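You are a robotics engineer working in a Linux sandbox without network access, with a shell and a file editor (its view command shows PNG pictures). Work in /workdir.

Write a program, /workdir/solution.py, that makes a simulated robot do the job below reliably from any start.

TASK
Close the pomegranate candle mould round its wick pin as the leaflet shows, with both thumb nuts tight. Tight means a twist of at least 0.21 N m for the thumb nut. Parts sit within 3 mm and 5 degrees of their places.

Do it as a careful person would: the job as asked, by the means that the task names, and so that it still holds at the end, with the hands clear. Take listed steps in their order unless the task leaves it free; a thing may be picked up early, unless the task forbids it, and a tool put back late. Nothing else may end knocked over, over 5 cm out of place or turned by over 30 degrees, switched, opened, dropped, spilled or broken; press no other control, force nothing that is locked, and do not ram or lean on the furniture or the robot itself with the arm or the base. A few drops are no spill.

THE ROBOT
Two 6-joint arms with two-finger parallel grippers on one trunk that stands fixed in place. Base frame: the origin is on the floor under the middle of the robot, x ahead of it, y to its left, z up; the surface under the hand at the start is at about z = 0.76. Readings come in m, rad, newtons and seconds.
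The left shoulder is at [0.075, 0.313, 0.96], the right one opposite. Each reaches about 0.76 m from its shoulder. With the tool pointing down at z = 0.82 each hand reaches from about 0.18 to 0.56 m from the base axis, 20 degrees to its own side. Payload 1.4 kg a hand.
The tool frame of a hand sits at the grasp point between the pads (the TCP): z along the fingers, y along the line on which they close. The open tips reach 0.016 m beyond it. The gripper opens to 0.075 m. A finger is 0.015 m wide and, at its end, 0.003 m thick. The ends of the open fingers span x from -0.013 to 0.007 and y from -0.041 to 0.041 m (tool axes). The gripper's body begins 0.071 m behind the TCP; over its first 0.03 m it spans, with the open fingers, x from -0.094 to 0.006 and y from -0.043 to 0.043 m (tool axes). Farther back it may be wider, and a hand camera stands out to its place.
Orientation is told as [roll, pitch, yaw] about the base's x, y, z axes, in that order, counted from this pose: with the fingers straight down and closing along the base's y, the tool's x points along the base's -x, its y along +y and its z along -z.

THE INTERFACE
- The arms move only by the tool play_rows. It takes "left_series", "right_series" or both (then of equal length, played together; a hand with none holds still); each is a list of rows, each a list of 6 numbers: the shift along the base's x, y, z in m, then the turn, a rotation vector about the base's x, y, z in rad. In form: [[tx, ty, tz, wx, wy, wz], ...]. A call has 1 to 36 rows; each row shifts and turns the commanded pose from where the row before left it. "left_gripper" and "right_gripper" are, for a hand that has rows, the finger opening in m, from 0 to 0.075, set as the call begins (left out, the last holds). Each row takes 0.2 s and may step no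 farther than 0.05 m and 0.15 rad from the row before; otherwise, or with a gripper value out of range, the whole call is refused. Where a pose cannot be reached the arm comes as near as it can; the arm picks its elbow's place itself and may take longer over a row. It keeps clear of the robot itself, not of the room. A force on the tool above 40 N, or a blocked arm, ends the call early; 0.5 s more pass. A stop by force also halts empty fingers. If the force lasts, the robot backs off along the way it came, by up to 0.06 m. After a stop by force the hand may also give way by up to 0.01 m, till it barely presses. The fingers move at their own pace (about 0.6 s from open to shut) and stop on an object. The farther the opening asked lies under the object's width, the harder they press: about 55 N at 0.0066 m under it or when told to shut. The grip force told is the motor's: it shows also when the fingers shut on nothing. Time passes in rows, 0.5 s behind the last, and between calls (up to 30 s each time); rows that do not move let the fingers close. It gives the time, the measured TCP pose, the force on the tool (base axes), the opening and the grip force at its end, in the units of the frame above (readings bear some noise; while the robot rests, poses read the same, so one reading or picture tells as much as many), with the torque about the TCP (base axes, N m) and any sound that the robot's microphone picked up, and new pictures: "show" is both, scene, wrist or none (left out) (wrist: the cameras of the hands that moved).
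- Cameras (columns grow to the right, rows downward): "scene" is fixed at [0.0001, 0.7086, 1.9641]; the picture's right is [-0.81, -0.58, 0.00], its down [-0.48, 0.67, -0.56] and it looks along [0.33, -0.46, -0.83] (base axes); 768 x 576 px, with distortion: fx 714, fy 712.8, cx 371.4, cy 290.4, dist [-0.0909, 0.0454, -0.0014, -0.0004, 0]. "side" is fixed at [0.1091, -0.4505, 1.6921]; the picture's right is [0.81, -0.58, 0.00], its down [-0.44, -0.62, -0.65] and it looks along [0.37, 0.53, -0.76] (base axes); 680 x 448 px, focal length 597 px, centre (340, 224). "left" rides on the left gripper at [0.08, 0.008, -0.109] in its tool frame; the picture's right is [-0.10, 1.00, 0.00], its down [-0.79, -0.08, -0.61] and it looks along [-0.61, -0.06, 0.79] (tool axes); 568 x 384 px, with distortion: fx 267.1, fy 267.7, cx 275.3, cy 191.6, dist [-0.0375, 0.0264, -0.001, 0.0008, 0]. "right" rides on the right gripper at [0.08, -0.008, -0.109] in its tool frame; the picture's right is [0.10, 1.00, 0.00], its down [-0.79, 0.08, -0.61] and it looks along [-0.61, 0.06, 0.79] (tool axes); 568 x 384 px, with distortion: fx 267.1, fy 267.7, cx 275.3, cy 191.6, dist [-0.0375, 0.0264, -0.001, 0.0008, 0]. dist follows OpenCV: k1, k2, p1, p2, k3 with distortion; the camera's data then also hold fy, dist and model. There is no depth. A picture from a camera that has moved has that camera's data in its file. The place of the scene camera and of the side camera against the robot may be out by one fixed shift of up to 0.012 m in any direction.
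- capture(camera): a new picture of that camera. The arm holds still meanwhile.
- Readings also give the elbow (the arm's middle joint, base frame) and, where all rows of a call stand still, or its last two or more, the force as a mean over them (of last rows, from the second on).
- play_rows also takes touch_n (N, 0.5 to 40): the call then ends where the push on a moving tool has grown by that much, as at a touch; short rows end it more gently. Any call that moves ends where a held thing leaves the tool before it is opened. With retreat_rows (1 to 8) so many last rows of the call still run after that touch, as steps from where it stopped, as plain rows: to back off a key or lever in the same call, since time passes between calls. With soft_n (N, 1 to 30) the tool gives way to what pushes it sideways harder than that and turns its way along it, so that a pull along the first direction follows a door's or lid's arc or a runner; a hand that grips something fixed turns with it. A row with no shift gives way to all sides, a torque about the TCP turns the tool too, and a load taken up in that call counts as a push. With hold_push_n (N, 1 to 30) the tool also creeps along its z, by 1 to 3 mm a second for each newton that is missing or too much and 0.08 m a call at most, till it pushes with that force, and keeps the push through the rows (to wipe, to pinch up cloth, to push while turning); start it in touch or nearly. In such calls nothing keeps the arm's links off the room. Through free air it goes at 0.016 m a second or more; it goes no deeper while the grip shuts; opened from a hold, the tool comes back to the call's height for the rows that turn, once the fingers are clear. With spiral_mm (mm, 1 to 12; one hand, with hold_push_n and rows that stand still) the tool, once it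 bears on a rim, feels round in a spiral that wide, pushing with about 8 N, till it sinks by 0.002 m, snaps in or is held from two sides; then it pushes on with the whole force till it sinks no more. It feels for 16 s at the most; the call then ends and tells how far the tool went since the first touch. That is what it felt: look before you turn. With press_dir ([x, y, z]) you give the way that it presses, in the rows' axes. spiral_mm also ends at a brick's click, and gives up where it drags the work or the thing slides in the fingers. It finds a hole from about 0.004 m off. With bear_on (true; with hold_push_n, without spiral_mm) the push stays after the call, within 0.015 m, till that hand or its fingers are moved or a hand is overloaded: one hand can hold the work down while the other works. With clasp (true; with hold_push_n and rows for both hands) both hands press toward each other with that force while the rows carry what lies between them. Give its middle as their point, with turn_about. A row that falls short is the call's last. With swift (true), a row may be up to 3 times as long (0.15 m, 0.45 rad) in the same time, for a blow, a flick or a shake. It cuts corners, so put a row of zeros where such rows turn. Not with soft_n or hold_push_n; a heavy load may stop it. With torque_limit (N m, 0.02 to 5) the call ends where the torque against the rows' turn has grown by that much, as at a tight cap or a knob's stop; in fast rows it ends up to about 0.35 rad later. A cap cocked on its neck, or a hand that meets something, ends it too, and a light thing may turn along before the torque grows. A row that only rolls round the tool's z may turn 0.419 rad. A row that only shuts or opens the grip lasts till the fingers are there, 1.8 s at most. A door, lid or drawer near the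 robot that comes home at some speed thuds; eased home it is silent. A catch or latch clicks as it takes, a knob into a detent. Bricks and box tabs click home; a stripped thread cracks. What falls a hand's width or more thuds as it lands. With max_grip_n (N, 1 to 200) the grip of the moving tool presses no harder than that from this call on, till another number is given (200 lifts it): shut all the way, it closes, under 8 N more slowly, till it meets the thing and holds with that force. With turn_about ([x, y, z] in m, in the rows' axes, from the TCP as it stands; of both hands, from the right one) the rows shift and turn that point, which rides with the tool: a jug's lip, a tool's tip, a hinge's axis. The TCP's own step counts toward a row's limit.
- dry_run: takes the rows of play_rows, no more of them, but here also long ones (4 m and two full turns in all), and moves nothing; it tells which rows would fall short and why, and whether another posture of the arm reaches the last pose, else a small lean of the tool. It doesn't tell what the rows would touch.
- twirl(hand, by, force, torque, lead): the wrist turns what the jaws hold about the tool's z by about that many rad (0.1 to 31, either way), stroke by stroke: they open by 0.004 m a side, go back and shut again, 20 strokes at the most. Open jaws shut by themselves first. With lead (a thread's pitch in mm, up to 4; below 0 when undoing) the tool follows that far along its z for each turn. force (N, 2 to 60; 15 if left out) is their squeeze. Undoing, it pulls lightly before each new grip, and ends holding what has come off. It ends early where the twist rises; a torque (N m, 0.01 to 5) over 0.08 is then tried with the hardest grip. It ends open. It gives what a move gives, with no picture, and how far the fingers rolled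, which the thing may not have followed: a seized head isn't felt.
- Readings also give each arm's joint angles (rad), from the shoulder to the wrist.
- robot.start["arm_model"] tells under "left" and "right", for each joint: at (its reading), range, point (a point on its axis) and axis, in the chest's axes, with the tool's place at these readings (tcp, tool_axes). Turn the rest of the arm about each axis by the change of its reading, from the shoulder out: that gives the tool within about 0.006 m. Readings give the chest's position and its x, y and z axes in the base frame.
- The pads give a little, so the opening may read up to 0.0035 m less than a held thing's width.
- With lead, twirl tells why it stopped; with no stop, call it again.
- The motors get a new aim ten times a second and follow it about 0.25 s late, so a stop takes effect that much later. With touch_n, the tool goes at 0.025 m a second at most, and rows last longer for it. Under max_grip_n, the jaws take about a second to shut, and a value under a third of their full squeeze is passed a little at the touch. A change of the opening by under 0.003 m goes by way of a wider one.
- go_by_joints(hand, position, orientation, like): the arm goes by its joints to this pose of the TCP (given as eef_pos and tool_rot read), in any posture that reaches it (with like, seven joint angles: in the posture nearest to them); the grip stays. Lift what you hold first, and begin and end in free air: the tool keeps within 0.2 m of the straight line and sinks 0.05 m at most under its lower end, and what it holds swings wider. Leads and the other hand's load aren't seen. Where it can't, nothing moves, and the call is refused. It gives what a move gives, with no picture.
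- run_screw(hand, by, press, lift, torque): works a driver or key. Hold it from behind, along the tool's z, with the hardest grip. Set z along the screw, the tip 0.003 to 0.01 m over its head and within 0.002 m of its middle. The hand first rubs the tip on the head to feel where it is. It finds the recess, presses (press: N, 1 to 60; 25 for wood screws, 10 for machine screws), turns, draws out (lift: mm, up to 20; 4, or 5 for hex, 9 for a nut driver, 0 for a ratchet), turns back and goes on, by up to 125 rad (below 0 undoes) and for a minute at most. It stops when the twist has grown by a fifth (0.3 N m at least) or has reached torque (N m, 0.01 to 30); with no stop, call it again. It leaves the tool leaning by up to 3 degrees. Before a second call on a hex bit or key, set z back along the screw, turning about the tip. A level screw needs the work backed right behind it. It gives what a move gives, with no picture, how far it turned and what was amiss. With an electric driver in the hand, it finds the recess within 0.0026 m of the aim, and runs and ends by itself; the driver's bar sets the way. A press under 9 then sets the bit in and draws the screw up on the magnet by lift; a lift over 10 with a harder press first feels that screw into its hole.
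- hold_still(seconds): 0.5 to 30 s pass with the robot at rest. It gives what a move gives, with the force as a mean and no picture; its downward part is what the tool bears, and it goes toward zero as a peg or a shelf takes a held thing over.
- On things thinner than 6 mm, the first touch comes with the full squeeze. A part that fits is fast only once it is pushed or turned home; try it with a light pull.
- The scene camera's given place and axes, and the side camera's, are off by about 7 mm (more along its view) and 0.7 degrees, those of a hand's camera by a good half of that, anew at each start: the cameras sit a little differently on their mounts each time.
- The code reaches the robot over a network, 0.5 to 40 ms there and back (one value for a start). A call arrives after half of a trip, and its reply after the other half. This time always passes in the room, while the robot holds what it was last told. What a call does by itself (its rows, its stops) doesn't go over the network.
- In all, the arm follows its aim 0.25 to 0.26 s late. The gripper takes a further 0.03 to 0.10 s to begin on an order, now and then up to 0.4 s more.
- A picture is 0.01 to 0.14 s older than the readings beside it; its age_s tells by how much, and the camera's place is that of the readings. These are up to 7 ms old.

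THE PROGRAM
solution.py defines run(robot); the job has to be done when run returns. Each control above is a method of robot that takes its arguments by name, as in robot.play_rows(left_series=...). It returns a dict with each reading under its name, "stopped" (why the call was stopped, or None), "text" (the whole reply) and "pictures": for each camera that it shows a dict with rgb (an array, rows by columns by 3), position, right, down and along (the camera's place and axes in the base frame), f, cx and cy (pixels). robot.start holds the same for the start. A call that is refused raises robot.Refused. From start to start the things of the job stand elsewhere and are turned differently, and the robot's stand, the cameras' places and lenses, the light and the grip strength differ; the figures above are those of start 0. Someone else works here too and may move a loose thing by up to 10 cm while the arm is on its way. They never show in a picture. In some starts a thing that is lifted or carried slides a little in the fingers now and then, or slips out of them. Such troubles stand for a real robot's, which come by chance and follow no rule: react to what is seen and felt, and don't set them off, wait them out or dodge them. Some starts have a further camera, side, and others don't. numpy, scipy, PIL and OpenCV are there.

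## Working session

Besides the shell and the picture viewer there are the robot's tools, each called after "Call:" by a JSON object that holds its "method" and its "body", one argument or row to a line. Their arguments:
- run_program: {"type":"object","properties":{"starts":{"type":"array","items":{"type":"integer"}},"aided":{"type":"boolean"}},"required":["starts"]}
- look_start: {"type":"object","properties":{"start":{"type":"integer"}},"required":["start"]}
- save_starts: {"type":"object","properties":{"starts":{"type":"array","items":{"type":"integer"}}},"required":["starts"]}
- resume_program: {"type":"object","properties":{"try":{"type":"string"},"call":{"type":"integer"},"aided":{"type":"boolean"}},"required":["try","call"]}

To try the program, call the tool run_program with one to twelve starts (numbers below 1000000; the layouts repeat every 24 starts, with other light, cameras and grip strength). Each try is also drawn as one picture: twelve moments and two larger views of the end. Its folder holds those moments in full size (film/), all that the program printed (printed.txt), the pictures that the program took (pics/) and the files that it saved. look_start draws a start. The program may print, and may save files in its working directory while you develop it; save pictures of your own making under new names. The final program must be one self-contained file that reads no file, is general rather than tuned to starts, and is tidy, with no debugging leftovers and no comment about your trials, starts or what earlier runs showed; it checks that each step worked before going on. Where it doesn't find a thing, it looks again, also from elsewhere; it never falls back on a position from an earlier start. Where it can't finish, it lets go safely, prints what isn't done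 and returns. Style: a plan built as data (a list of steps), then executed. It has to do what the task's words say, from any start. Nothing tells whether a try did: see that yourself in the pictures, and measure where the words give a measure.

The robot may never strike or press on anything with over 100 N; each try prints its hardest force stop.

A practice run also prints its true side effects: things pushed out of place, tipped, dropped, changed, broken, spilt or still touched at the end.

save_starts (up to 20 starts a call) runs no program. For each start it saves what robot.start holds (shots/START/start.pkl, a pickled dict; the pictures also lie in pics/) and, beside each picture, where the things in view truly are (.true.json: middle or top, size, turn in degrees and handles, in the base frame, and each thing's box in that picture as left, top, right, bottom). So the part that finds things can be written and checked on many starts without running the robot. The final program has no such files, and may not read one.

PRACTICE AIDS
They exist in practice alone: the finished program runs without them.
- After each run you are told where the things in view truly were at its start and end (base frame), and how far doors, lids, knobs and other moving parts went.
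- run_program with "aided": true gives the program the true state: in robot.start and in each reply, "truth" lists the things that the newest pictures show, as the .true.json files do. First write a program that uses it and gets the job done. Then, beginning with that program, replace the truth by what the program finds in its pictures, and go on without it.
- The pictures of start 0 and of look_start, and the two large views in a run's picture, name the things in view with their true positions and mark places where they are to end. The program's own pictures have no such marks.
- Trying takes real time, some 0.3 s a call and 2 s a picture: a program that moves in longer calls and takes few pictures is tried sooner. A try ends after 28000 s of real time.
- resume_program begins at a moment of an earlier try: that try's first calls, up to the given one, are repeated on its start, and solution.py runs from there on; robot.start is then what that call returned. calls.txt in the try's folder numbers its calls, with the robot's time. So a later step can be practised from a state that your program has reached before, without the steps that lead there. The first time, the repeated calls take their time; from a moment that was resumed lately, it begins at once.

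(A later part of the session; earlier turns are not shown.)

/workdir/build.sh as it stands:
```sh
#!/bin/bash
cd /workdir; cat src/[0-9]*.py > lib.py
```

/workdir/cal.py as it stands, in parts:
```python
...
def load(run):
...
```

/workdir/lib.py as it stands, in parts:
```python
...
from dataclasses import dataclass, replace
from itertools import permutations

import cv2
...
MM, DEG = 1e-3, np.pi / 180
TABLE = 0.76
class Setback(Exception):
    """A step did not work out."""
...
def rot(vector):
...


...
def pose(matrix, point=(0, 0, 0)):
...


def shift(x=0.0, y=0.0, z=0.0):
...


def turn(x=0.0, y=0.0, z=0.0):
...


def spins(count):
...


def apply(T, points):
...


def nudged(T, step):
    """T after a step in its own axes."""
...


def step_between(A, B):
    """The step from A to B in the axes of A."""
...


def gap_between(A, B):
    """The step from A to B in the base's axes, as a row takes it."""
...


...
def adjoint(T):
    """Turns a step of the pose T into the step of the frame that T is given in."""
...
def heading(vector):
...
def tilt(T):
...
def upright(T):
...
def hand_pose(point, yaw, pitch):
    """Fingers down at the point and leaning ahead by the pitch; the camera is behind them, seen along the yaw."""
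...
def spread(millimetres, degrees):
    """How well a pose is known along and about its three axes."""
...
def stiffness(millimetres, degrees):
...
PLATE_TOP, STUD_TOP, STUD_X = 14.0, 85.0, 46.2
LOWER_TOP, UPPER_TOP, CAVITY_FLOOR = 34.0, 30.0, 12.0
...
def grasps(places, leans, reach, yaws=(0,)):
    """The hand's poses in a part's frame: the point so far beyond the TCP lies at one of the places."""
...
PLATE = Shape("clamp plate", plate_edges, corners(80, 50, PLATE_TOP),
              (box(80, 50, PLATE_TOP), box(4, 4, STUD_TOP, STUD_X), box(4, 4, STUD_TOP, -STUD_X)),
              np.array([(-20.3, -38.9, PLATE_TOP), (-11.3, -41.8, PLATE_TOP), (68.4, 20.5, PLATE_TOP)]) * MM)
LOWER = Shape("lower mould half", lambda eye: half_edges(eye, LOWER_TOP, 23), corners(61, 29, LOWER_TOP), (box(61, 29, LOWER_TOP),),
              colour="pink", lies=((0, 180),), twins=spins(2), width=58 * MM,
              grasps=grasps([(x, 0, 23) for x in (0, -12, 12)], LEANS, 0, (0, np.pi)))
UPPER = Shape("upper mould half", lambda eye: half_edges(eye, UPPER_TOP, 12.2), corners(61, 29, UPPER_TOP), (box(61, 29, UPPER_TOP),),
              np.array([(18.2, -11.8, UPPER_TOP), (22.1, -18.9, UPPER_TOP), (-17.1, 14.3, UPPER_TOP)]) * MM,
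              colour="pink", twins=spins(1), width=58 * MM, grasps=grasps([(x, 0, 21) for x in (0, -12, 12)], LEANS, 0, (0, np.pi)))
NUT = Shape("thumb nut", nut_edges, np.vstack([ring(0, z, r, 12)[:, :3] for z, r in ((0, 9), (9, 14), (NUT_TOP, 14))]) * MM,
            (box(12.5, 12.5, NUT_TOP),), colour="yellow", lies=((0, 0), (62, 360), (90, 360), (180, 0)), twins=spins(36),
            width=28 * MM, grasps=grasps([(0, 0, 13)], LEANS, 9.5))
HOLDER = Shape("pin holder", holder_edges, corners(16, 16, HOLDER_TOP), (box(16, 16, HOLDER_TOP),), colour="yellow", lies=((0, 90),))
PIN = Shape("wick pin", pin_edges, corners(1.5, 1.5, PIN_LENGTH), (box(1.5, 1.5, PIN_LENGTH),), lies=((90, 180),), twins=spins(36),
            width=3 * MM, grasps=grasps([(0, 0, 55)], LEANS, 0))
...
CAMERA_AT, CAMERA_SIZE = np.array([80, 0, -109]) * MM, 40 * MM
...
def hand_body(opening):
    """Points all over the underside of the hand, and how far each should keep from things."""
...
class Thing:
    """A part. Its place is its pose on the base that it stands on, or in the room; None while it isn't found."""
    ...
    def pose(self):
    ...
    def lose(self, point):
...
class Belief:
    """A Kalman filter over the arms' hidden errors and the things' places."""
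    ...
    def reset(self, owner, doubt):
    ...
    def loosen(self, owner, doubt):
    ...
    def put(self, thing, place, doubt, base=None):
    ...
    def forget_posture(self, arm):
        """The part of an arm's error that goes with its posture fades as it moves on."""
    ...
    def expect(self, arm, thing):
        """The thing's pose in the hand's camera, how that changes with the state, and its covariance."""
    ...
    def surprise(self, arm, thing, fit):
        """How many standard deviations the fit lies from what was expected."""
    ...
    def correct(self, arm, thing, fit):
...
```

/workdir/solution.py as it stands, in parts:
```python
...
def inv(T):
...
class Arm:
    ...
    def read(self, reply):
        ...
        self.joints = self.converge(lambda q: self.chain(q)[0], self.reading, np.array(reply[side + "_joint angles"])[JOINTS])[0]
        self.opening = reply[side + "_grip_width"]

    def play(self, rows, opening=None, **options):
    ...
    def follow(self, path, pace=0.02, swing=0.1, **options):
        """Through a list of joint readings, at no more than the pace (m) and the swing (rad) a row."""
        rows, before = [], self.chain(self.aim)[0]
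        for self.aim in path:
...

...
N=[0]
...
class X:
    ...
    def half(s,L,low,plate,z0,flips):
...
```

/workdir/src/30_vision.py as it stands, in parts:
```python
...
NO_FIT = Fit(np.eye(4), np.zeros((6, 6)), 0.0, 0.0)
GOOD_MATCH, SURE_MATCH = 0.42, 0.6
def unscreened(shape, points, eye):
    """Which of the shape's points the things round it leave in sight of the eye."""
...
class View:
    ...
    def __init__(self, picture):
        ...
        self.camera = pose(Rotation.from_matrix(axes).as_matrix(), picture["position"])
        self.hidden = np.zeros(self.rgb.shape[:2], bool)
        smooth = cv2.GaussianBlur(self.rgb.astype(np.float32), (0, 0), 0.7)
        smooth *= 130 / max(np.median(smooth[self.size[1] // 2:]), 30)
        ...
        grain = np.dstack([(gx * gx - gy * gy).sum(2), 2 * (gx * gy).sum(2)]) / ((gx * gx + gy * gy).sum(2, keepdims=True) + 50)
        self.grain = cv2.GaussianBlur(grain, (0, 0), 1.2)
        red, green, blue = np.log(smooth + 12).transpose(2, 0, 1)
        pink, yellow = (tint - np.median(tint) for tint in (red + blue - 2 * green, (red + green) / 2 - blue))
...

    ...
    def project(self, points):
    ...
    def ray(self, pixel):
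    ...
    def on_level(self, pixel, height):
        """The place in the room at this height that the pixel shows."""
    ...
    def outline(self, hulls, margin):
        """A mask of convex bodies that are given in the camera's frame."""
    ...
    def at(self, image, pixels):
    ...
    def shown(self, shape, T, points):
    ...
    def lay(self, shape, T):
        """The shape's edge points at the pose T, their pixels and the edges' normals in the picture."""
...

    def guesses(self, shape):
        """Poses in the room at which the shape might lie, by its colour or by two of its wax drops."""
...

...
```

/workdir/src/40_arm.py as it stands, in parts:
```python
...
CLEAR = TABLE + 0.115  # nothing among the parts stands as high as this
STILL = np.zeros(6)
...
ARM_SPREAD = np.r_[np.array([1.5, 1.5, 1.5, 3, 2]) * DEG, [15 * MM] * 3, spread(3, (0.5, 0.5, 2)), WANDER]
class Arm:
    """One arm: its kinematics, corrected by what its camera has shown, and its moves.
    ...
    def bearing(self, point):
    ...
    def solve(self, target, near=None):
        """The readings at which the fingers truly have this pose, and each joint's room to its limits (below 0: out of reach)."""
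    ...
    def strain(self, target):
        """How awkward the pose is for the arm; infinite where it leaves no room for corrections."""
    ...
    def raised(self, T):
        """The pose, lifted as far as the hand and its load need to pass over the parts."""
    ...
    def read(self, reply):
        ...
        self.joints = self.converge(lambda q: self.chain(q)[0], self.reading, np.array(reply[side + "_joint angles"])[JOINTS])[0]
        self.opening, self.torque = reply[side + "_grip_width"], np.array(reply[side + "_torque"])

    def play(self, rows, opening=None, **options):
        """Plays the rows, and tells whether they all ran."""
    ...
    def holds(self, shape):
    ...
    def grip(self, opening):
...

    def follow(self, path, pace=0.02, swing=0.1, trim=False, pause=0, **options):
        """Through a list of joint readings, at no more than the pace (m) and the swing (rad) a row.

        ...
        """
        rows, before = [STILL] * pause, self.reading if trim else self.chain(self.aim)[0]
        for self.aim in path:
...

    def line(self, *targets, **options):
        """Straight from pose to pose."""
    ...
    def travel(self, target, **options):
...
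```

View /workdir/v/a.png

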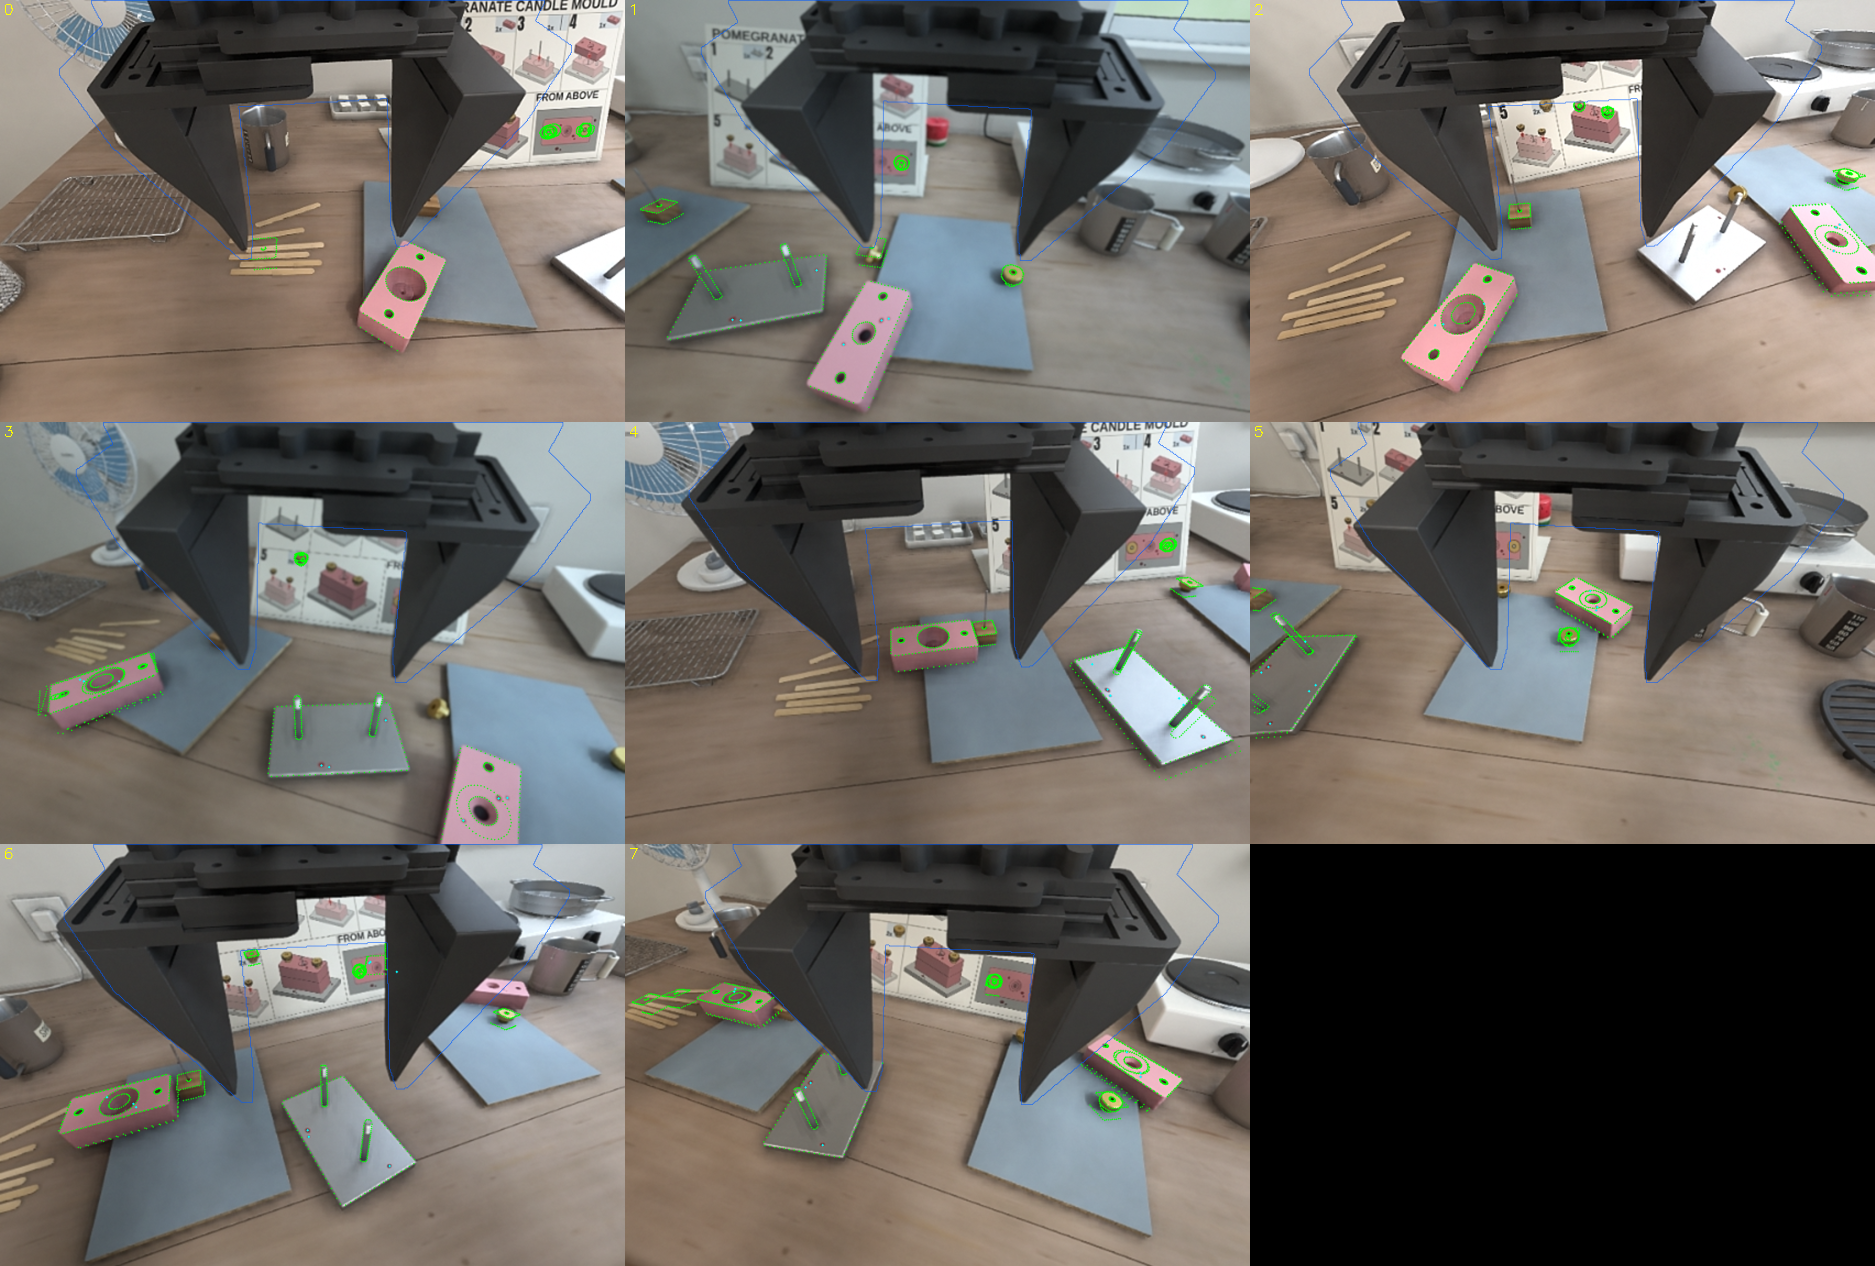

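```bash
cd /workdir && python3 - <<'E'
p='src/30_vision.py'; s=open(p).read()
i=s.index('    def guesses(self, shape):')
s=s[:i]+'''    def patches(self, colour, size):
        """Places on the table where there is a patch of this colour and about this area."""
        mask = cv2.morphologyEx(np.uint8(self.colours[colour] & ~self.hidden & ~self.known), cv2.MORPH_OPEN, np.ones((3, 3), np.uint8))
        _, _, stats, middles = cv2.connectedComponentsWithStats(mask)
        places = [self.on_level(pixel, TABLE + 18 * MM) for pixel in middles[1:]]
        return [place for place, area in zip(places, stats[1:, 4])
                if 0.15 < area * (self.distance(place) / self.focal[0]) ** 2 / size < 5]

    def distance(self, place):
        return norm(place - self.camera[:3, 3])

    def slide(self, shape, T):
        """The pose T, slid over the picture to where the grain suits its edges best, and a score for that."""
        points, pixels, normals = (values[::2] for values in self.lay(shape, T))
        stride = int(np.clip(np.ptp(pixels, axis=0).max() / 60, 0, 3)) + 1
        if stride not in self.grains:
            self.grains[stride] = cv2.GaussianBlur(self.grains[0], (0, 0), 0.5 + 0.6 * stride)
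        slides = np.mgrid[-12:13, -12:13].reshape(2, -1).T * stride
        probes, (nx, ny) = pixels + slides[:, None], normals.T
        suits = (self.at(self.grains[stride], probes) * np.c_[nx * nx - ny * ny, 2 * nx * ny]).sum(2)
        scores = (suits * self.free(probes) * unscreened(shape, points, inv(T)[:3, 3])).mean(1) * stride ** 0.5
        middle = self.project(apply(T, shape.hull.mean(0)))
        return scores.max(), turn(*np.cross(self.ray(middle), self.ray(middle + slides[scores.argmax()]))) @ T

    def search(self, shape, guesses, tries=8):
        """The best fit that the most promising of many rough poses in the room lead to."""
        ranked = sorted((self.slide(shape, inv(self.camera) @ T) for T in guesses), key=lambda item: -item[0])
        fits = [self.fit(shape, T, stiffness(10, 5), 7) for _, T in ranked[:tries]]
        ways = spins(2 if len(shape.drops) else 1)
        fits = [self.fit(shape, fit.pose @ way, stiffness(10, 5), 2) for fit in fits if fit.match for way in ways]
        return max([fit for fit in fits if fit.seen > 0.4 and self.coloured(shape, fit.pose) > 0.45] + [NO_FIT], key=lambda fit: fit.match)

    def coloured(self, shape, T):
        """The share of the shape's picture that has its colour."""
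        inside = self.outline([apply(T, shape.hull)], 0) & ~self.hidden
        return (self.colours[shape.colour] & inside).sum() / (inside.sum() + 1) if shape.colour else 1.0
'''
s=s.replace("        self.grain = cv2.GaussianBlur(grain, (0, 0), 1.2)\n","        self.grains = {0: grain}\n")
s=s.replace("        self.hidden = np.zeros(self.rgb.shape[:2], bool)\n","        self.hidden, self.known = np.zeros((2, *self.rgb.shape[:2]), bool)\n")
open(p,'w').write(s)
p='src/00_head.py'; s=open(p).read(); s=s.replace("from itertools import permutations\n",""); open(p,'w').write(s)
E
cat > src/60_scene.py <<'E'


# ---------------------------------------------------------------- finding the parts

WORK_AREA = np.array([(0.15, -0.6), (0.74, 0.6)])
MIDDLE_SPOTS = [(0.45, 0.0), (0.45, 0.14), (0.45, -0.14), (0.58, 0.0), (0.33, 0.0)]
SURVEY_SPOTS = [(0.53, 0.27), (0.56, -0.27), (0.63, -0.08), (0.63, -0.42), (0.63, 0.15), (0.63, 0.4), (0.4, -0.35), (0.4, 0.35),
                (0.45, -0.1), (0.45, 0.1), (0.3, -0.1), (0.3, 0.15)]
PLATE_VIEWS = [(0.22, 0, 0.15), (0.2, -0.9, 0.1), (0.2, 0.9, 0.1), (0.22, 0.4, 0.45), (0.18, -0.4, 0)]  # distance, swing, pitch
SIGHT = np.array([-0.4, 0, 0.917])  # from the camera to the middle of what the hand leaves free, in the tool's axes
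PATCH_AREAS = {"pink": 0.122 * 0.058, "yellow": 0.028 ** 2}


def in_work_area(point):
    return (WORK_AREA[0] < point[:2]).all() and (point[:2] < WORK_AREA[1]).all()


class Scene:
    """The arms and the parts, and the looking that keeps track of them."""

    def __init__(self, robot):
        self.arms = self.left, self.right = Arm(robot, "left"), Arm(robot, "right")
        self.things = [Thing(shape) for shape in (PLATE, LOWER, UPPER, HOLDER, PIN, NUT, NUT)]
        self.plate, self.lower, self.upper, self.holder, self.pin, *self.nuts = self.things
        self.belief = Belief()
        for arm in self.arms:
            self.belief.reset(arm, ARM_SPREAD)

    def park(self, *arms):
        for arm in arms or self.arms:
            out_of_the_way = hand_pose((0.28, 0.42 * np.sign(arm.shoulder[1]), 1.0), 0, 0)
            if norm(arm.fingers()[:3, 3] - out_of_the_way[:3, 3]) > 0.05:
                arm.travel(out_of_the_way)

    def make_room_for(self, arm):
        self.park(*(other for other in self.arms if other is not arm))

    def arm_for(self, point):
        """The arm on that side, or near the middle the one that is there already."""
        return min(self.arms, key=lambda arm: norm(arm.shoulder - point) + 0.4 * norm(arm.fingers()[:3, 3] - point))

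    def aim_camera(self, arm, point, distance, swing=0.0, pitch=0.1):
        """Turns the hand's camera on the point, from as near to the swing and the pitch as the arm can."""
        options, costs = [], []
        for share in (1, 0.6, 0.2):
            for more in np.arange(0, 0.8, 0.1):
                T = hand_pose((0, 0, 0), arm.bearing(point) + swing * share, pitch + more)
                options.append(arm.raised(shift(*(point - apply(T, CAMERA_AT + distance * SIGHT))) @ T))
                costs.append(3 * more - 3 * share)
        self.make_room_for(arm)
        arm.travel(options[np.argmin(arm.strain(np.array(options)) + costs)])

    def look(self, arm):
        view = arm.look()
        self.belief.forget_posture(arm)
        if arm.load:
            self.measure_load(arm, view)
        return view

    def measure_load(self, arm, view):
        """Sees how the load sits in the fingers, which let it slide along their pads but hardly across them."""
        lever = adjoint(arm.as_grasped)
        prior = lever.T @ stiffness((2, 0.5, 2), (0.7, 2, 0.7)) @ lever
        fit = view.fit(arm.load.shape, inv(arm.lens) @ arm.as_grasped, prior, 8)
        again = view.fit(arm.load.shape, inv(arm.lens) @ arm.in_hand, prior, 8)
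        if again.match > fit.match + 0.05:
            fit, arm.as_grasped = again, arm.in_hand
        if fit.match > GOOD_MATCH:
            arm.in_hand = arm.lens @ fit.pose
        arm.load.place = arm.fingers() @ arm.in_hand

    def screened(self, thing):
        """The thing's shape, with the other things as what may hide it."""
        screens = []
        for other in self.things:
            if other.base is thing or other is not thing and other.pose is not None and thing.pose is not None:
                T = other.place if other.base is thing else inv(thing.pose) @ other.pose
                screens += [(T, ends) for ends in other.shape.boxes if norm(T[:3, 3]) < 0.2]
        return replace(thing.shape, screens=screens)

    def track(self, arm, view, thing):
        """Corrects the belief by this view of the thing, if it shows about where it is expected."""
        if thing.pose is None:
            return False
        shape = self.screened(thing)
        T, _, cov = self.belief.expect(arm, thing)
        prior = inv(4 * cov + np.diag(spread(1, 0.7) ** 2))
        fits = [view.fit(shape, start, prior, 6) for start in (T, view.slide(shape, T)[1])]
        fits = [view.fit(shape, fit.pose, prior / 4, 2) for fit in fits if fit.match]
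        fits = [fit for fit in fits if fit.match > GOOD_MATCH and fit.seen > 0.15 and self.belief.surprise(arm, thing, fit) < 10]
        if fits:
            self.belief.correct(arm, thing, max(fits, key=lambda fit: fit.match))
        return bool(fits)

    def observe(self, arm, *things):
        """Takes a picture, and tells whether it shows any of the things in its place."""
        view = self.look(arm)
        return any([self.track(arm, view, thing) for thing in things])

    def mould(self):
        return [self.plate] + [half for half in (self.lower, self.upper) if half.base is self.plate]

    def adopt(self, arm, view, thing, fit):
        """Takes the fit for the thing's new place."""
        T = view.camera @ fit.pose
        if thing is self.plate:
            self.belief.put(thing, shift(z=TABLE - T[2, 3]) @ upright(T), spread((30, 30, 0.5), (0.05, 0.05, 10)))
        elif tilt(T) < 15 * DEG:
            self.belief.put(thing, upright(T), spread(20, (3, 3, 10)))
        else:
            self.belief.put(thing, T, spread(20, 10))
        self.belief.correct(arm, thing, fit)

    def spot_plate(self, arm, view):
        """Looks for the plate all over the view: any red spot may be one of its wax drops."""
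        places = [view.on_level(pixel, TABLE + PLATE_TOP * MM) for pixel in view.drops[view.free(view.drops)]]
        guesses = [shift(*place) @ spin @ shift(*-drop) for place in places if in_work_area(place) and view.distance(place) < 0.42
                   for drop in PLATE.drops[[0, -1]] for spin in spins(60)]
        fit = view.search(self.screened(self.plate), guesses, 12)
        if fit.match < SURE_MATCH or fit.seen < 0.5:
            return False
        if self.plate.pose is not None and self.belief.surprise(arm, self.plate, fit) < 10:
            self.belief.correct(arm, self.plate, fit)
        else:
            self.adopt(arm, view, self.plate, fit)
        return True

    def find_plate(self, arm):
        for swing in (0, 0.6, -0.6):
            for spot in MIDDLE_SPOTS:
                self.aim_camera(arm, np.r_[spot, TABLE], 0.26, swing)
                if self.spot_plate(arm, self.look(arm)):
                    return
        raise Setback("the clamp plate is nowhere to be seen")

    def calibrate(self, arm):
        """Learns the arm's errors from views of the plate, which lies level on the table."""
        self.find_plate(arm)
        views, fingers = 0, False
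        for distance, swing, pitch in PLATE_VIEWS:
            self.aim_camera(arm, apply(self.plate.pose, (0, 0, 0.03)), distance, swing * np.sign(arm.shoulder[1]), pitch)
            fingers = fingers or arm.find_fingers()
            view = self.look(arm)
            views += self.spot_plate(arm, view) if not views else self.track(arm, view, self.plate) or self.spot_plate(arm, view)
        return fingers and views >= 4

    def strange_patches(self, view, colour):
        """Patches of the colour in the work area that no known thing accounts for."""
        known = [apply(inv(view.camera) @ thing.pose, thing.shape.hull) for thing in self.things
                 if thing.pose is not None and thing.shape.colour == colour]
        view.known = view.outline([hull for hull in known if hull[:, 2].min() > 0.02], 5)
        return [place for place in view.patches(colour, PATCH_AREAS[colour]) if in_work_area(place)]

    @staticmethod
    def recognise(view, place, colour):
        """Which of the shapes of that colour suits the patch best, and how."""
        fits = [(shape, view.search(shape, shift(*place[:2], TABLE + 5 * MM) @ shape.rests(int(0.5 / np.ptp(shape.hull[:, 0])))))
                for shape in (LOWER, UPPER, HOLDER, NUT) if shape.colour == colour]
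        return max(fits, key=lambda item: item[1].match)

    def inspect(self, place, colour):
        """A close look at a patch; where it is a missing thing, that is found."""
        arm = self.arm_for(place)
        for swing in (0, 0.6):
            self.aim_camera(arm, place, 0.2 if colour == "pink" else 0.17, swing)
            view = self.look(arm)
            near = [other for other in self.strange_patches(view, colour) if norm(other - place) < 0.05]
            if not near:
                return
            shape, fit = self.recognise(view, min(near, key=lambda other: norm(other - place)), colour)
            if fit.match > SURE_MATCH:
                for thing in [thing for thing in self.things if thing.shape is shape and thing.place is None][:1]:
                    self.adopt(arm, view, thing, fit)
                return

    def find(self, *things):
        """Looks for those of the things that are missing, first where they last were and then all over the table."""
        def missing():
            return [thing for thing in things if thing.place is None]
        last = [thing.last_at[:2] for thing in missing() if thing.last_at is not None]
        spots = last + sorted(SURVEY_SPOTS, key=lambda spot: norm(spot - last[0])) if last else SURVEY_SPOTS
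        inspected = []
        for spot in spots:
            if not missing():
                return
            point = np.r_[spot, TABLE]
            arm = self.arm_for(point)
            self.aim_camera(arm, point, 0.3)
            view = self.look(arm)
            patches = [(self.recognise(view, place, colour)[1].match, place, colour) for colour in {thing.shape.colour for thing in missing()}
                       for place in self.strange_patches(view, colour) if view.distance(place) < 0.42]
            for match, place, colour in sorted(patches, key=lambda patch: -patch[0]):
                wanted = any(thing.shape.colour == colour for thing in missing())
                if wanted and match > 0.35 and all(norm(place - other) > 0.02 for other in inspected):
                    inspected.append(place)
                    self.inspect(place, colour)
        if missing():
            raise Setback(f"the {missing()[0].name} is nowhere to be seen")
E
cat > src/70_handling.py <<'E'


# ---------------------------------------------------------------- handling the parts

REST_SPOTS = [(0.26, -0.06), (0.28, -0.2)]  # bare table between the robot and the work
LIFT = ((0, 0), (0.06, 0))  # moves that must be possible from a place: a rise and a turn each
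WAYS_IN = [(0, 17, 0), (0, 9, 1), (0.12, 17, 1), (-0.12, 17, 1), (0.24, 17, 2), (-0.24, 17, 2)]  # slant, spare opening, cost
REGRASP = 3.0
SEEK = np.array([(0, 0), (2, 0), (-2, 0), (0, 2), (0, -2), (3.5, 0), (-3.5, 0), (2, 2), (-2, 2), (2, -2), (-2, -2)]) * MM


class Handler(Scene):
    """Chooses grasps, picks things up and sets them down."""

    def crowding(self, thing, hands, opening, floor):
        """What it costs that the hand comes near other things; infinite where it would touch them or the table."""
        points, sizes = hand_body(opening)
        heights = hands[:, 2, :3] @ points.T + hands[:, 2, 3:] - sizes
        above = (heights > np.where(sizes > 0, TABLE + 5 * MM, floor[:, None] + 0.3 * MM)).all(1)
        gaps = np.ones(len(hands))
        for other in self.things:
            if other is not thing and other.pose is not None:
                local = inv(other.pose) @ hands
                near = norm(local[:, :3, 3], axis=1) < 0.27
                body = points @ local[near, :3, :3].swapaxes(1, 2) + local[near, None, :3, 3]
                for low, high in other.shape.boxes:
                    gaps[near] = np.minimum(gaps[near], (norm(body - np.clip(body, low, high), axis=2) - sizes).min(1))
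        return np.where(above & (gaps > 1 * MM), 3 * np.exp(-gaps / (3 * MM)), np.inf)

    def costs(self, arm, thing, places, grasps, moves, spare=12 * MM):
        """For each place and grasp: how awkward it is to hold the thing there and make the moves."""
        hands = places[:, None] @ grasps
        floor = np.broadcast_to((places[:, 2, :3] @ thing.shape.hull.T + places[:, 2, 3:]).min(1)[:, None], hands.shape[:2])
        cost = 2 * (1 + hands[..., 2, 2])
        for rise, spin in moves:
            ok = np.isfinite(cost)
            if ok.any():
                moved = ((shift(z=rise) @ places @ turn(z=spin))[:, None] @ grasps)[ok]
                cost[ok] += arm.strain(moved) / len(moves)
        ok = np.isfinite(cost)
        cost[ok] += self.crowding(thing, hands[ok], thing.shape.width + spare, floor[ok])
        return cost

    def least_costs(self, thing, place, moves):
        """For each arm and grasp: the cost with the thing at the place, or turned so that it comes to the same."""
        return np.array([self.costs(arm, thing, place @ thing.shape.twins, thing.shape.grasps, moves).min(0) for arm in self.arms])

    def rests(self, thing):
        """Poses on the table in which the thing can be put aside."""
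        others = [other.pose[:2, 3] for other in self.things if other is not thing and other.pose is not None]
        spot = max(REST_SPOTS, key=lambda spot: min([0.15] + [norm(spot - other) for other in others]))
        return shift(*spot, TABLE) @ thing.shape.rests(30)

    def detours(self, thing, direct):
        """What it costs to go on from each rest, and what each arm and grasp cost when rests may be used."""
        table = np.array([self.least_costs(thing, rest, LIFT) for rest in self.rests(thing)])
        to_go = direct
        for _ in range(2):
            onward = (table + to_go).min((1, 2)) + REGRASP
            to_go = np.minimum(direct, (table + onward[:, None, None]).min(0))
        return onward, to_go

    def choose_grasp(self, thing, direct):
        """The arm, the grasp, the slant and the opening that begin the easiest way to the goal."""
        shape = thing.shape
        picks = np.array([[self.costs(arm, thing, thing.pose @ shape.twins, shape.grasps @ turn(x=slant), LIFT, spare * MM) + cost
                           for arm in self.arms] for slant, spare, cost in WAYS_IN]) + 20 * norm(shape.grasps[:, :2, 3], axis=1)
        total = picks + direct[:, None]
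        if total.min() > picks.min() + REGRASP + 1:
            total = picks + self.detours(thing, direct)[1][:, None]
        if np.isinf(total.min()):
            raise Setback(f"no grasp brings the {thing.name} to its place")
        way, arm, twin, grasp = np.unravel_index(total.argmin(), total.shape)
        slant, spare, _ = WAYS_IN[way]
        return self.arms[arm], shape.twins[twin] @ shape.grasps[grasp], slant, shape.width + spare * MM

    def pick(self, thing, arm, grasp, slant, opening):
        """Closes in on the thing, looking as it goes, grips it and lifts it."""
        def hand(height):
            return shift(z=height) @ thing.pose @ grasp @ turn(x=slant)
        watched = [thing.base, thing] if thing.base else [thing]
        self.make_room_for(arm)
        self.belief.loosen(watched[0], spread(2, 1))
        arm.travel(hand(0.06), opening=opening)
        misses = 0
        for height in (0.035, 0.018, 0.007):
            misses = 0 if self.observe(arm, *watched) else misses + 1
            if misses > (height < 0.01):
                watched[0].lose(thing.pose[:3, 3])
                raise Setback(f"the {watched[0].name} isn't where it was")
            if not arm.line(hand(height), trim=height < 0.03):
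                raise Setback(f"the hand met something over the {thing.name}")
        arm.line(hand(0), trim=True)
        arm.grip(0)
        if not arm.holds(thing.shape):
            watched[0].lose(thing.pose[:3, 3])
            raise Setback(f"the fingers missed the {thing.name}")
        x, _, z = (inv(arm.fingers()) @ hand(0))[:3, 3]
        arm.load, start = thing, hand(0)
        arm.in_hand = arm.as_grasped = shift(x, 0, z) @ inv(grasp)
        thing.base, thing.place = None, arm.fingers() @ arm.in_hand
        arm.line(shift(z=0.025) @ start, pace=0.005)
        arm.line(shift(z=0.06) @ start, pace=0.012)
        self.look(arm)

    @staticmethod
    def height_over(arm, place):
        return (arm.fingers() @ arm.in_hand)[2, 3] - place[2, 3]

    def release(self, arm, doubt, base=None, place=None):
        """Opens the fingers and draws them up and away; the load is now where they left it, or at that place on the base."""
        thing, arm.load = arm.load, None
        self.belief.put(thing, arm.fingers() @ arm.in_hand if base is None else place, doubt, base)
        arm.grip(thing.shape.width + 12 * MM)
        arm.rise(pace=0.012)

    def put_aside(self, arm, onward=0.0):
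        """Sets the load down on the table, in the rest that is easiest now and from there on."""
        thing, grasp = arm.load, inv(arm.in_hand)
        places = self.rests(thing)[:, None] @ thing.shape.twins
        costs = self.costs(arm, thing, places.reshape(-1, 4, 4), grasp[None], LIFT).reshape(places.shape[:2])
        place = places[np.unravel_index((costs + np.minimum(onward, 100).reshape(-1, 1)).argmin(), costs.shape)]
        arm.travel(shift(z=0.03) @ place @ grasp)
        arm.line(shift(z=0.012) @ place @ grasp)
        arm.line(shift(z=-0.004) @ place @ grasp, trim=True, pace=0.003)
        self.release(arm, spread(4, 4))

    def fetch(self, thing, seat, moves):
        """Ends with the thing in a hand that can bring it to the seat on the plate; gives that arm and the seat as it suits it."""
        for _ in range(3):
            self.find_again(thing)
            goal = self.plate.pose @ seat
            direct = self.least_costs(thing, goal, moves)
            arm, *grasp = self.choose_grasp(thing, direct)
            self.pick(thing, arm, *grasp)
            costs = self.costs(arm, thing, goal @ thing.shape.twins, inv(arm.in_hand)[None], moves)[:, 0]
            if np.isfinite(costs.min()):
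                return arm, seat @ thing.shape.twins[costs.argmin()]
            self.put_aside(arm, self.detours(thing, direct)[0])
        raise Setback(f"no grasp brings the {thing.name} to its place")

    def find_again(self, thing):
        if self.plate.pose is None:
            self.find_plate(self.arm_for(self.plate.last_at))
        if thing is self.pin and thing.place is None:
            self.find_pin()
        self.find(thing.base or thing)

    def find_pin(self):
        self.find(self.holder)
        self.belief.put(self.pin, shift(z=4 * MM), spread(0.3, 1.5), self.holder)

    def holding_at(self, arm, seat, height, aside=(0, 0)):
        """The hand's pose that has its load so high over the seat."""
        return shift(*aside, height) @ self.plate.pose @ seat @ inv(arm.in_hand)

    def hover(self, arm, seat, entry):
        """Brings the load over the seat, with a look at the mould past it on the way."""
        over = arm.raised(self.holding_at(arm, seat, 0))
        for beside in sorted((over @ shift(y=side) for side in (0.06, -0.06)), key=arm.strain):
            arm.travel(arm.fingers(np.clip(arm.solve(beside)[0], *arm.limits)))
            if self.observe(arm, *self.mould()):
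                break
        else:
            self.plate.lose(self.plate.pose[:3, 3])
            raise Setback("the mould isn't where it was")
        arm.travel(self.holding_at(arm, seat, entry + 0.03))
        self.observe(arm, *self.mould())
        arm.line(self.holding_at(arm, seat, entry + 0.018))

    def touch_down(self, arm, seat, entry, aside, depth):
        """A last look, then down on the seat's entry, and on so much deeper if nothing is in the way."""
        self.observe(arm, *self.mould())
        aside = rot((0, 0, heading(arm.fingers()[:3, 1]) - np.pi / 2))[:2, :2] @ aside
        for height in (0.009, 0.003):
            arm.line(self.holding_at(arm, seat, entry + height, aside), trim=True)
        arm.line(self.holding_at(arm, seat, entry - depth, aside), pace=0.002)
        return aside

    def insert(self, arm, seat, entry):
        """Finds the way into the seat, which begins so high over it, and lowers the load all the way."""
        self.hover(arm, seat, entry)
        for offset in SEEK:
            self.touch_down(arm, seat, entry, offset, 0.009)
            if self.height_over(arm, self.plate.pose @ seat) < entry - 0.004:
                for depth in (0.002, 0.005, 0.009):
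                    arm.line(self.holding_at(arm, seat, -depth), pace=0.006)
                    if self.height_over(arm, self.plate.pose @ seat) < 0.0015:
                        return
            arm.line(self.holding_at(arm, seat, entry + 0.022), pace=0.008)
        raise Setback(f"the {arm.load.name} doesn't go into its place")

    def let_go(self):
        """Leaves both hands empty and above the parts."""
        for arm in self.arms:
            if arm.load:
                self.put_aside(arm)
            elif arm.fingers()[2, 3] < CLEAR:
                arm.grip(arm.opening + 12 * MM)
                arm.rise(pace=0.012)
E
cat > src/80_job.py <<'E'


# ---------------------------------------------------------------- the job

Step = namedtuple("Step", "what do check")
TRIES = 5
LOWER_SEAT, UPPER_SEAT = shift(z=PLATE_TOP * MM), shift(z=(PLATE_TOP + LOWER_TOP) * MM)
NUT_SEATS = [shift(x * MM, 0, (PLATE_TOP + LOWER_TOP + UPPER_TOP) * MM) for x in (STUD_X, -STUD_X)]
PIN_DEPTH = 10 * MM
LEAD = 1.25 * MM
FIRST_TURN = 1.2
SNUG, TIGHT = 0.2, 0.45  # N m; the task asks for 0.21


def entry_over(seat):
    """How high over its seat a part meets the studs."""
    return STUD_TOP * MM - seat[2, 3]


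class Job(Handler):
    """The leaflet's steps and their checks."""

    def find_parts(self):
        self.find(self.lower, self.holder, self.upper, *self.nuts)
        self.find_pin()

    def seat_half(self, half, seat):
        entry = entry_over(seat)
        arm, seat = self.fetch(half, seat, ((0, 0), (entry + 0.03, 0)))
        self.insert(arm, seat, entry)
        self.release(arm, spread(1.5, 1.5), self.plate, seat)

    def pin_seat(self):
        return self.lower.place @ shift(z=CAVITY_FLOOR * MM - PIN_DEPTH)

    def set_pin(self):
        arm, seat = self.fetch(self.pin, self.pin_seat(), ((0, 0), (PIN_DEPTH + 0.04, 0)))
        self.insert(arm, seat, PIN_DEPTH)
        self.release(arm, spread((0.5, 0.5, 3), 4), self.plate, seat)

    def start_nut(self, nut, seat):
        """Sets the nut on its stud and turns it, pressing lightly, till a light pull shows that the thread has caught."""
        entry = entry_over(seat)
        arm, seat = self.fetch(nut, seat, ((entry, 0), (entry + 0.03, 0), (entry, -FIRST_TURN / 2), (entry, -FIRST_TURN)))
        self.hover(arm, seat, entry)
        turned = [seat @ turn(z=-angle) for angle in np.linspace(0, FIRST_TURN, 9)]
        for offset in SEEK:
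            aside = self.touch_down(arm, seat, entry, offset, 0.005)
            arm.line(*(self.holding_at(arm, step, entry - 0.005, aside) for step in turned), torque_limit=SNUG)
            before = arm.fingers()[2, 3]
            arm.line(shift(z=0.015) @ arm.fingers(arm.aim), pace=0.003)
            if arm.fingers()[2, 3] < before + 0.003:
                arm.line(shift(z=-0.01) @ arm.fingers(arm.aim))
                self.release(arm, spread(1, 2), self.plate, shift(z=entry) @ seat)
                return
            arm.line(*(self.holding_at(arm, step, entry + 0.02) for step in turned[::-1]))
        raise Setback("the thumb nut doesn't catch its thread")

    def choose_stroke(self, nut, seat):
        """The arm that can turn the nut farthest in one go, and its poses over the seat during that stroke."""
        tables = np.array([self.costs(arm, nut, self.plate.pose @ seat @ NUT.twins, NUT.grasps, ((0, 0), (0.04, 0))) for arm in self.arms])
        for length in (15, 13, 11, 9, 7, 5):
            total = sum(np.roll(tables, back, 1) for back in range(length))
            if np.isfinite(total.min()):
                arm, first, grasp = np.unravel_index(total.argmin(), total.shape)
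                return self.arms[arm], seat @ NUT.twins[first - np.arange(length)] @ NUT.grasps[grasp]
        raise Setback("neither hand can turn the thumb nut")

    def tighten(self, nut, seat):
        """Runs the nut down stroke by stroke, and tells whether it then took the full twist."""
        def hands(height):
            return shift(z=height) @ self.plate.pose @ stroke
        self.find_again(nut)
        arm, stroke = self.choose_stroke(nut, seat)
        angle = norm(step_between(stroke[0], stroke[1])[3:]) * (len(stroke) - 1)
        height, opening = max(nut.place[2, 3] - seat[2, 3], 0), NUT.width + 10 * MM
        self.make_room_for(arm)
        arm.travel(hands(0.04)[0], opening=opening)
        for over in (0.022, 0.01):
            if not self.observe(arm, *self.mould(), nut):
                self.plate.lose(self.plate.pose[:3, 3])
                raise Setback("the mould isn't where it was")
            arm.line(hands(height + over)[0], trim=over < 0.02)
        snug = tight = False
        for _ in range(int(8 * 2 * np.pi / angle)):
            arm.line(hands(height)[0], trim=True)
            if snug:
                tight = self.twist(arm, hands(height))
                snug = False
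            else:
                self.grip_nut(arm)
                snug = not arm.line(*hands(height)[1:], torque_limit=SNUG, swing=0.14)
            height = max(height - LEAD * angle / (2 * np.pi), 0)
            arm.grip(opening)
            if tight:
                break
            here = np.argmin([norm(gap_between(arm.fingers(), hand)[3:]) for hand in hands(height)])
            arm.line(*hands(height)[here::-1], swing=0.14)
        arm.rise(pace=0.012)
        self.belief.put(nut, seat, spread((1, 1, 4), 2), self.plate)
        return tight

    @staticmethod
    def grip_nut(arm):
        arm.grip(0)
        if not arm.holds(NUT):
            raise Setback("the fingers missed the thumb nut")

    def twist(self, arm, hands):
        """Turns in short steps till the torque, beyond what the empty hand shows, is enough."""
        arm.line(hands[1])
        free = arm.steady_torque()
        self.grip_nut(arm)
        for a, b in zip(hands[1:], hands[2:]):
            for share in (1 / 3, 2 / 3, 1):
                arm.line(nudged(a, share * step_between(a, b)))
                if arm.steady_torque() - free > TIGHT:
                    return True
        return False

    def sits(self, thing, seat, millimetres, degrees):
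        """Whether two views show the thing at its seat on the plate."""
        point = (self.plate.pose @ seat)[:3, 3] + (0, 0, 0.02)
        if thing.base is not self.plate:
            return False
        arm, views = self.arm_for(point), 0
        for swing in (0.5, -0.5, 0, 1, -1):
            self.aim_camera(arm, point, 0.17, swing)
            view = self.look(arm)
            seen = [self.track(arm, view, other) for other in self.mould() if other is not thing]
            views += any(seen) and self.track(arm, view, thing)
            if views == 2:
                return norm(thing.place[:3, 3] - seat[:3, 3]) < millimetres * MM and tilt(thing.place) < degrees * DEG
        thing.lose(point)
        return False

    def plan(self):
        first, second = zip(self.nuts, NUT_SEATS)
        return [
            Step("get the left arm's bearings", lambda: self.calibrate(self.left), None),
            Step("get the right arm's bearings", lambda: self.calibrate(self.right), None),
            Step("find the parts", self.find_parts, lambda: True),
            Step("put the lower half over the studs", lambda: self.seat_half(self.lower, LOWER_SEAT), lambda: self.sits(self.lower, LOWER_SEAT, 2.5, 3)),
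            Step("stand the wick pin in the lower half", self.set_pin, lambda: self.sits(self.pin, self.pin_seat(), 3, 8)),
            Step("close the mould with the upper half", lambda: self.seat_half(self.upper, UPPER_SEAT), lambda: self.sits(self.upper, UPPER_SEAT, 2.5, 3)),
            Step("start the first thumb nut", lambda: self.start_nut(*first), lambda: True),
            Step("start the second thumb nut", lambda: self.start_nut(*second), lambda: True),
            Step("tighten the first thumb nut", lambda: self.tighten(*first), None),
            Step("tighten the second thumb nut", lambda: self.tighten(*second), None),
        ]


def carry_out(job, step):
    for _ in range(TRIES):
        try:
            job.let_go()
            result = step.do()
            if step.check() if step.check else result:
                return True
            print(f"To {step.what}: the check failed.")
        except Setback as why:
            print(f"To {step.what}: {why}.")
    return False


def run(robot):
    job = Job(robot)
    plan = job.plan()
    while plan and carry_out(job, plan[0]):
        plan.pop(0)
    job.let_go()
    job.park()
    print("Not done: " + "; ".join(step.what for step in plan) + "." if plan else "The mould is closed and both thumb nuts are tight.")
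E
python3 - <<'E'
p='/workdir/src/40_arm.py'; s=open(p).read()
s=s.replace('''        self.opening, self.torque = reply[side + "_grip_width"], np.array(reply[side + "_torque"])
''','''        self.opening = reply[side + "_grip_width"]
''').replace('''    def follow(self, path, pace=0.02, swing=0.1, trim=False, pause=0, **options):''','''    def steady_torque(self):
        """The torque on the hand about the upright."""
        self.play([STILL] * 3)
        return self.reply[self.side + "_torque"][2]

    def follow(self, path, pace=0.02, swing=0.1, trim=False, **options):''').replace("rows, before = [STILL] * pause,","rows, before = [],")
open(p,'w').write(s)
E
cat > devfoot.py <<'E'


# ---- dev instrumentation
import pickle, time, traceback, sys, builtins
np.set_printoptions(precision=1, suppress=True, linewidth=200)
U6 = spread(1, 1)
LOG = open('log.txt', 'w'); N = [0, 0]; T0 = time.time(); ROB = [None]; ITEMS = []
def log(*a): builtins.print(f'[{N[0]}]', *a, file=LOG, flush=True)
def print(*a): builtins.print(*a); log('##', *a)
class Counted:
    def __init__(s, r): s.r = r; s.start = r.start; s.Refused = r.Refused; s.last = r.start
    def __reduce__(s): return (int, ())
    def __getattr__(s, k):
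        f = getattr(s.r, k)
        def g(**a):
            N[0] += 1; r = f(**a); s.last = r
            if r.get('stopped'): log('   STOP', r['stopped'][:140])
            for l in r.get('text', '').split('\n'):
                if any(w in l.lower() for w in ('sound', 'heard', 'short', 'thud', 'crack', 'click')): log('   TEXT', l[:200])
            return r
        return g
def overlay(v, items, s=2):
    im = cv2.resize(v.rgb, None, fx=s, fy=s, interpolation=cv2.INTER_CUBIC)
    for sh, T in items:
        P, u, n = v.lay(sh, T)
        for q in u[v.shown(sh, T, P)]: cv2.circle(im, tuple(((q + .5) * s).astype(int)), 1, (0, 255, 0), -1)
    return im[::-1, ::-1]
LASTV = [None]
def flush_view():
    if LASTV[0]:
        v, n = LASTV[0]; cv2.imwrite(f'o{n:03d}.jpg', overlay(v, ITEMS)[..., ::-1], [1, 80])
    ITEMS.clear()
def wrap(cls, name, before=None, after=None):
    f = getattr(cls, name); static = isinstance(next(c.__dict__[name] for c in cls.__mro__ if name in c.__dict__), staticmethod)
    def g(*a, **k):
        x = before(*a, **k) if before else None
        r = f(*a, **k)
        if after: after(r, x, *a, **k)
        return r
    setattr(cls, name, staticmethod(g) if static else g)
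TN = {'clamp plate': 'mould clamp plate', 'pin holder': 'wick pin'}
def terr(thing):
    tr = [t for t in ROB[0].last.get('truth', []) if t['name'] == TN.get(thing.name, thing.name)]
    if not tr or thing.pose is None: return ''
    c = apply(thing.pose, (0, 0, {PLATE: .0425, HOLDER: .0465}.get(thing.shape, thing.shape.hull[:, 2].max() / 2)))
    t = min(tr, key=lambda t: norm(c - t['centre']))
    return f"err{(c - t['centre']) / MM} tilt {tilt(thing.pose) / DEG:.1f}/{t.get('tilt')}"
def a_look(v, x, arm):
    flush_view(); LASTV[0] = (v, N[0]); log(' look', arm.side[0], arm.fingers()[:3, 3] / MM)
    if SAVE: pickle.dump(dict(p=arm.reply['pictures'][arm.side], cam=v.camera, hidden=v.hidden, truth=arm.reply.get('truth')), open(f'v{N[0]:03d}.pkl', 'wb'))
SAVE = False
wrap(Arm, 'look', after=a_look)
wrap(Arm, 'find_fingers', after=lambda r, x, arm: log('  fingers', r))
CORR = [None]
def b_corr(b, arm, thing, fit):
    ITEMS.append((JOB[0].screened(thing), fit.pose)); CORR[0] = 1
    return step_between(b.expect(arm, thing)[0], fit.pose) / U6, b.surprise(arm, thing, fit)
wrap(Belief, 'correct', b_corr, lambda r, x, b, arm, thing, fit: log('   ', thing.name[:9], 'm%.2f s%.2f' % (fit.match, fit.seen), x[0], 'sur%.1f' % x[1], terr(thing)))
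def a_track(r, x, s, arm, view, thing):
    if not r and thing.pose is not None:
        sh = s.screened(thing); T = s.belief.expect(arm, thing)[0]; f = view.fit(sh, T, stiffness(3, 3), 6)
        log('    MISS', thing.name[:9], 'm%.2f s%.2f' % (f.match, f.seen), 'sur%.1f' % s.belief.surprise(arm, thing, f) if f.match else '')
wrap(Scene, 'track', after=a_track)
def a_load(r, x, s, arm, view):
    ITEMS.append((arm.load.shape, inv(arm.lens) @ arm.in_hand))
    log('    held m%.2f' % view.fit(arm.load.shape, inv(arm.lens) @ arm.in_hand, stiffness(.3, .3), 2).match, gap_between(arm.as_grasped, arm.in_hand) / U6, 'w%.1f' % (arm.opening / MM), terr(arm.load))
wrap(Scene, 'measure_load', after=a_load)
wrap(Scene, 'recognise', after=lambda r, x, v, p, c: log('    rec', c, p[:2] / MM, r[0].name, 'm%.2f' % r[1].match, 'tilt%.0f' % (tilt(v.camera @ r[1].pose) / DEG)))
wrap(Scene, 'spot_plate', after=lambda r, x, *a: log('    spot_plate', r))
def state(arm):
    r = arm.reply; h = arm.side
    return f"lag{gap_between(arm.fingers(arm.aim), arm.fingers()) / U6} F{np.array(r[h + '_wrist_force'])} Tz{r[h + '_torque'][2]:.2f} w{arm.opening / MM:.1f}"
wrap(Arm, 'line', after=lambda r, x, arm, *t, **k: log('  line', 'z%.1f' % (arm.fingers()[2, 3] / MM), 'T' if k.get('trim') else '', state(arm)))
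wrap(Arm, 'steady_torque', after=lambda r, x, arm: log('  torque %.3f' % r))
wrap(Handler, 'choose_grasp', lambda *a: time.time(), lambda r, x, s, th, d: log(' grasp', th.name, r[0].side, 'lean%.0f' % (180 - tilt(r[1]) / DEG), r[1][:3, 3] / MM, r[2:], '%.1fs' % (time.time() - x)))
wrap(Handler, 'put_aside', lambda s, arm, *a: print('   put aside', arm.load.name))
wrap(Handler, 'touch_down', after=lambda r, x, s, arm, seat, entry, aside, d: log(' touch', aside / MM, (inv(s.plate.pose @ seat) @ arm.fingers() @ arm.in_hand)[:3, 3] / MM, 'entry %.0f' % (entry / MM)))
wrap(Job, 'choose_stroke', after=lambda r, x, s, n, seat: log(' stroke', r[0].side, len(r[1]), 'lean%.0f' % (180 - tilt(r[1][0]) / DEG)))
wrap(Job, 'sits', after=lambda r, x, s, th, seat, *a: log(' sits', th.name, r, step_between(seat, th.place) / U6 if th.place is not None else None))
JOB = [None]
wrap(Scene, '__init__', after=lambda r, x, s, robot: JOB.__setitem__(0, s))
_carry = carry_out
def carry_out(job, step):
    log('== STEP', step.what, '%.0fs' % (time.time() - T0))
    pickle.dump((job.arms, job.things, job.belief), open(f's{N[0]:03d}.pkl', 'wb')) if False else None
    return _carry(job, step)
_run = run
def run(robot):
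    ROB[0] = Counted(robot)
    try: _run(ROB[0])
    except Exception: print(traceback.format_exc()[-1500:])
    flush_view(); print('calls', N[0], 'real %.0fs' % (time.time() - T0))
E
cat > mk.sh <<'E'
#!/bin/bash
cd /workdir; sh build.sh; cat lib.py devfoot.py $1 > solution.py; python3 -c "import ast;ast.parse(open('solution.py').read())"
E
sh mk.sh
```

```text
(no output)
```

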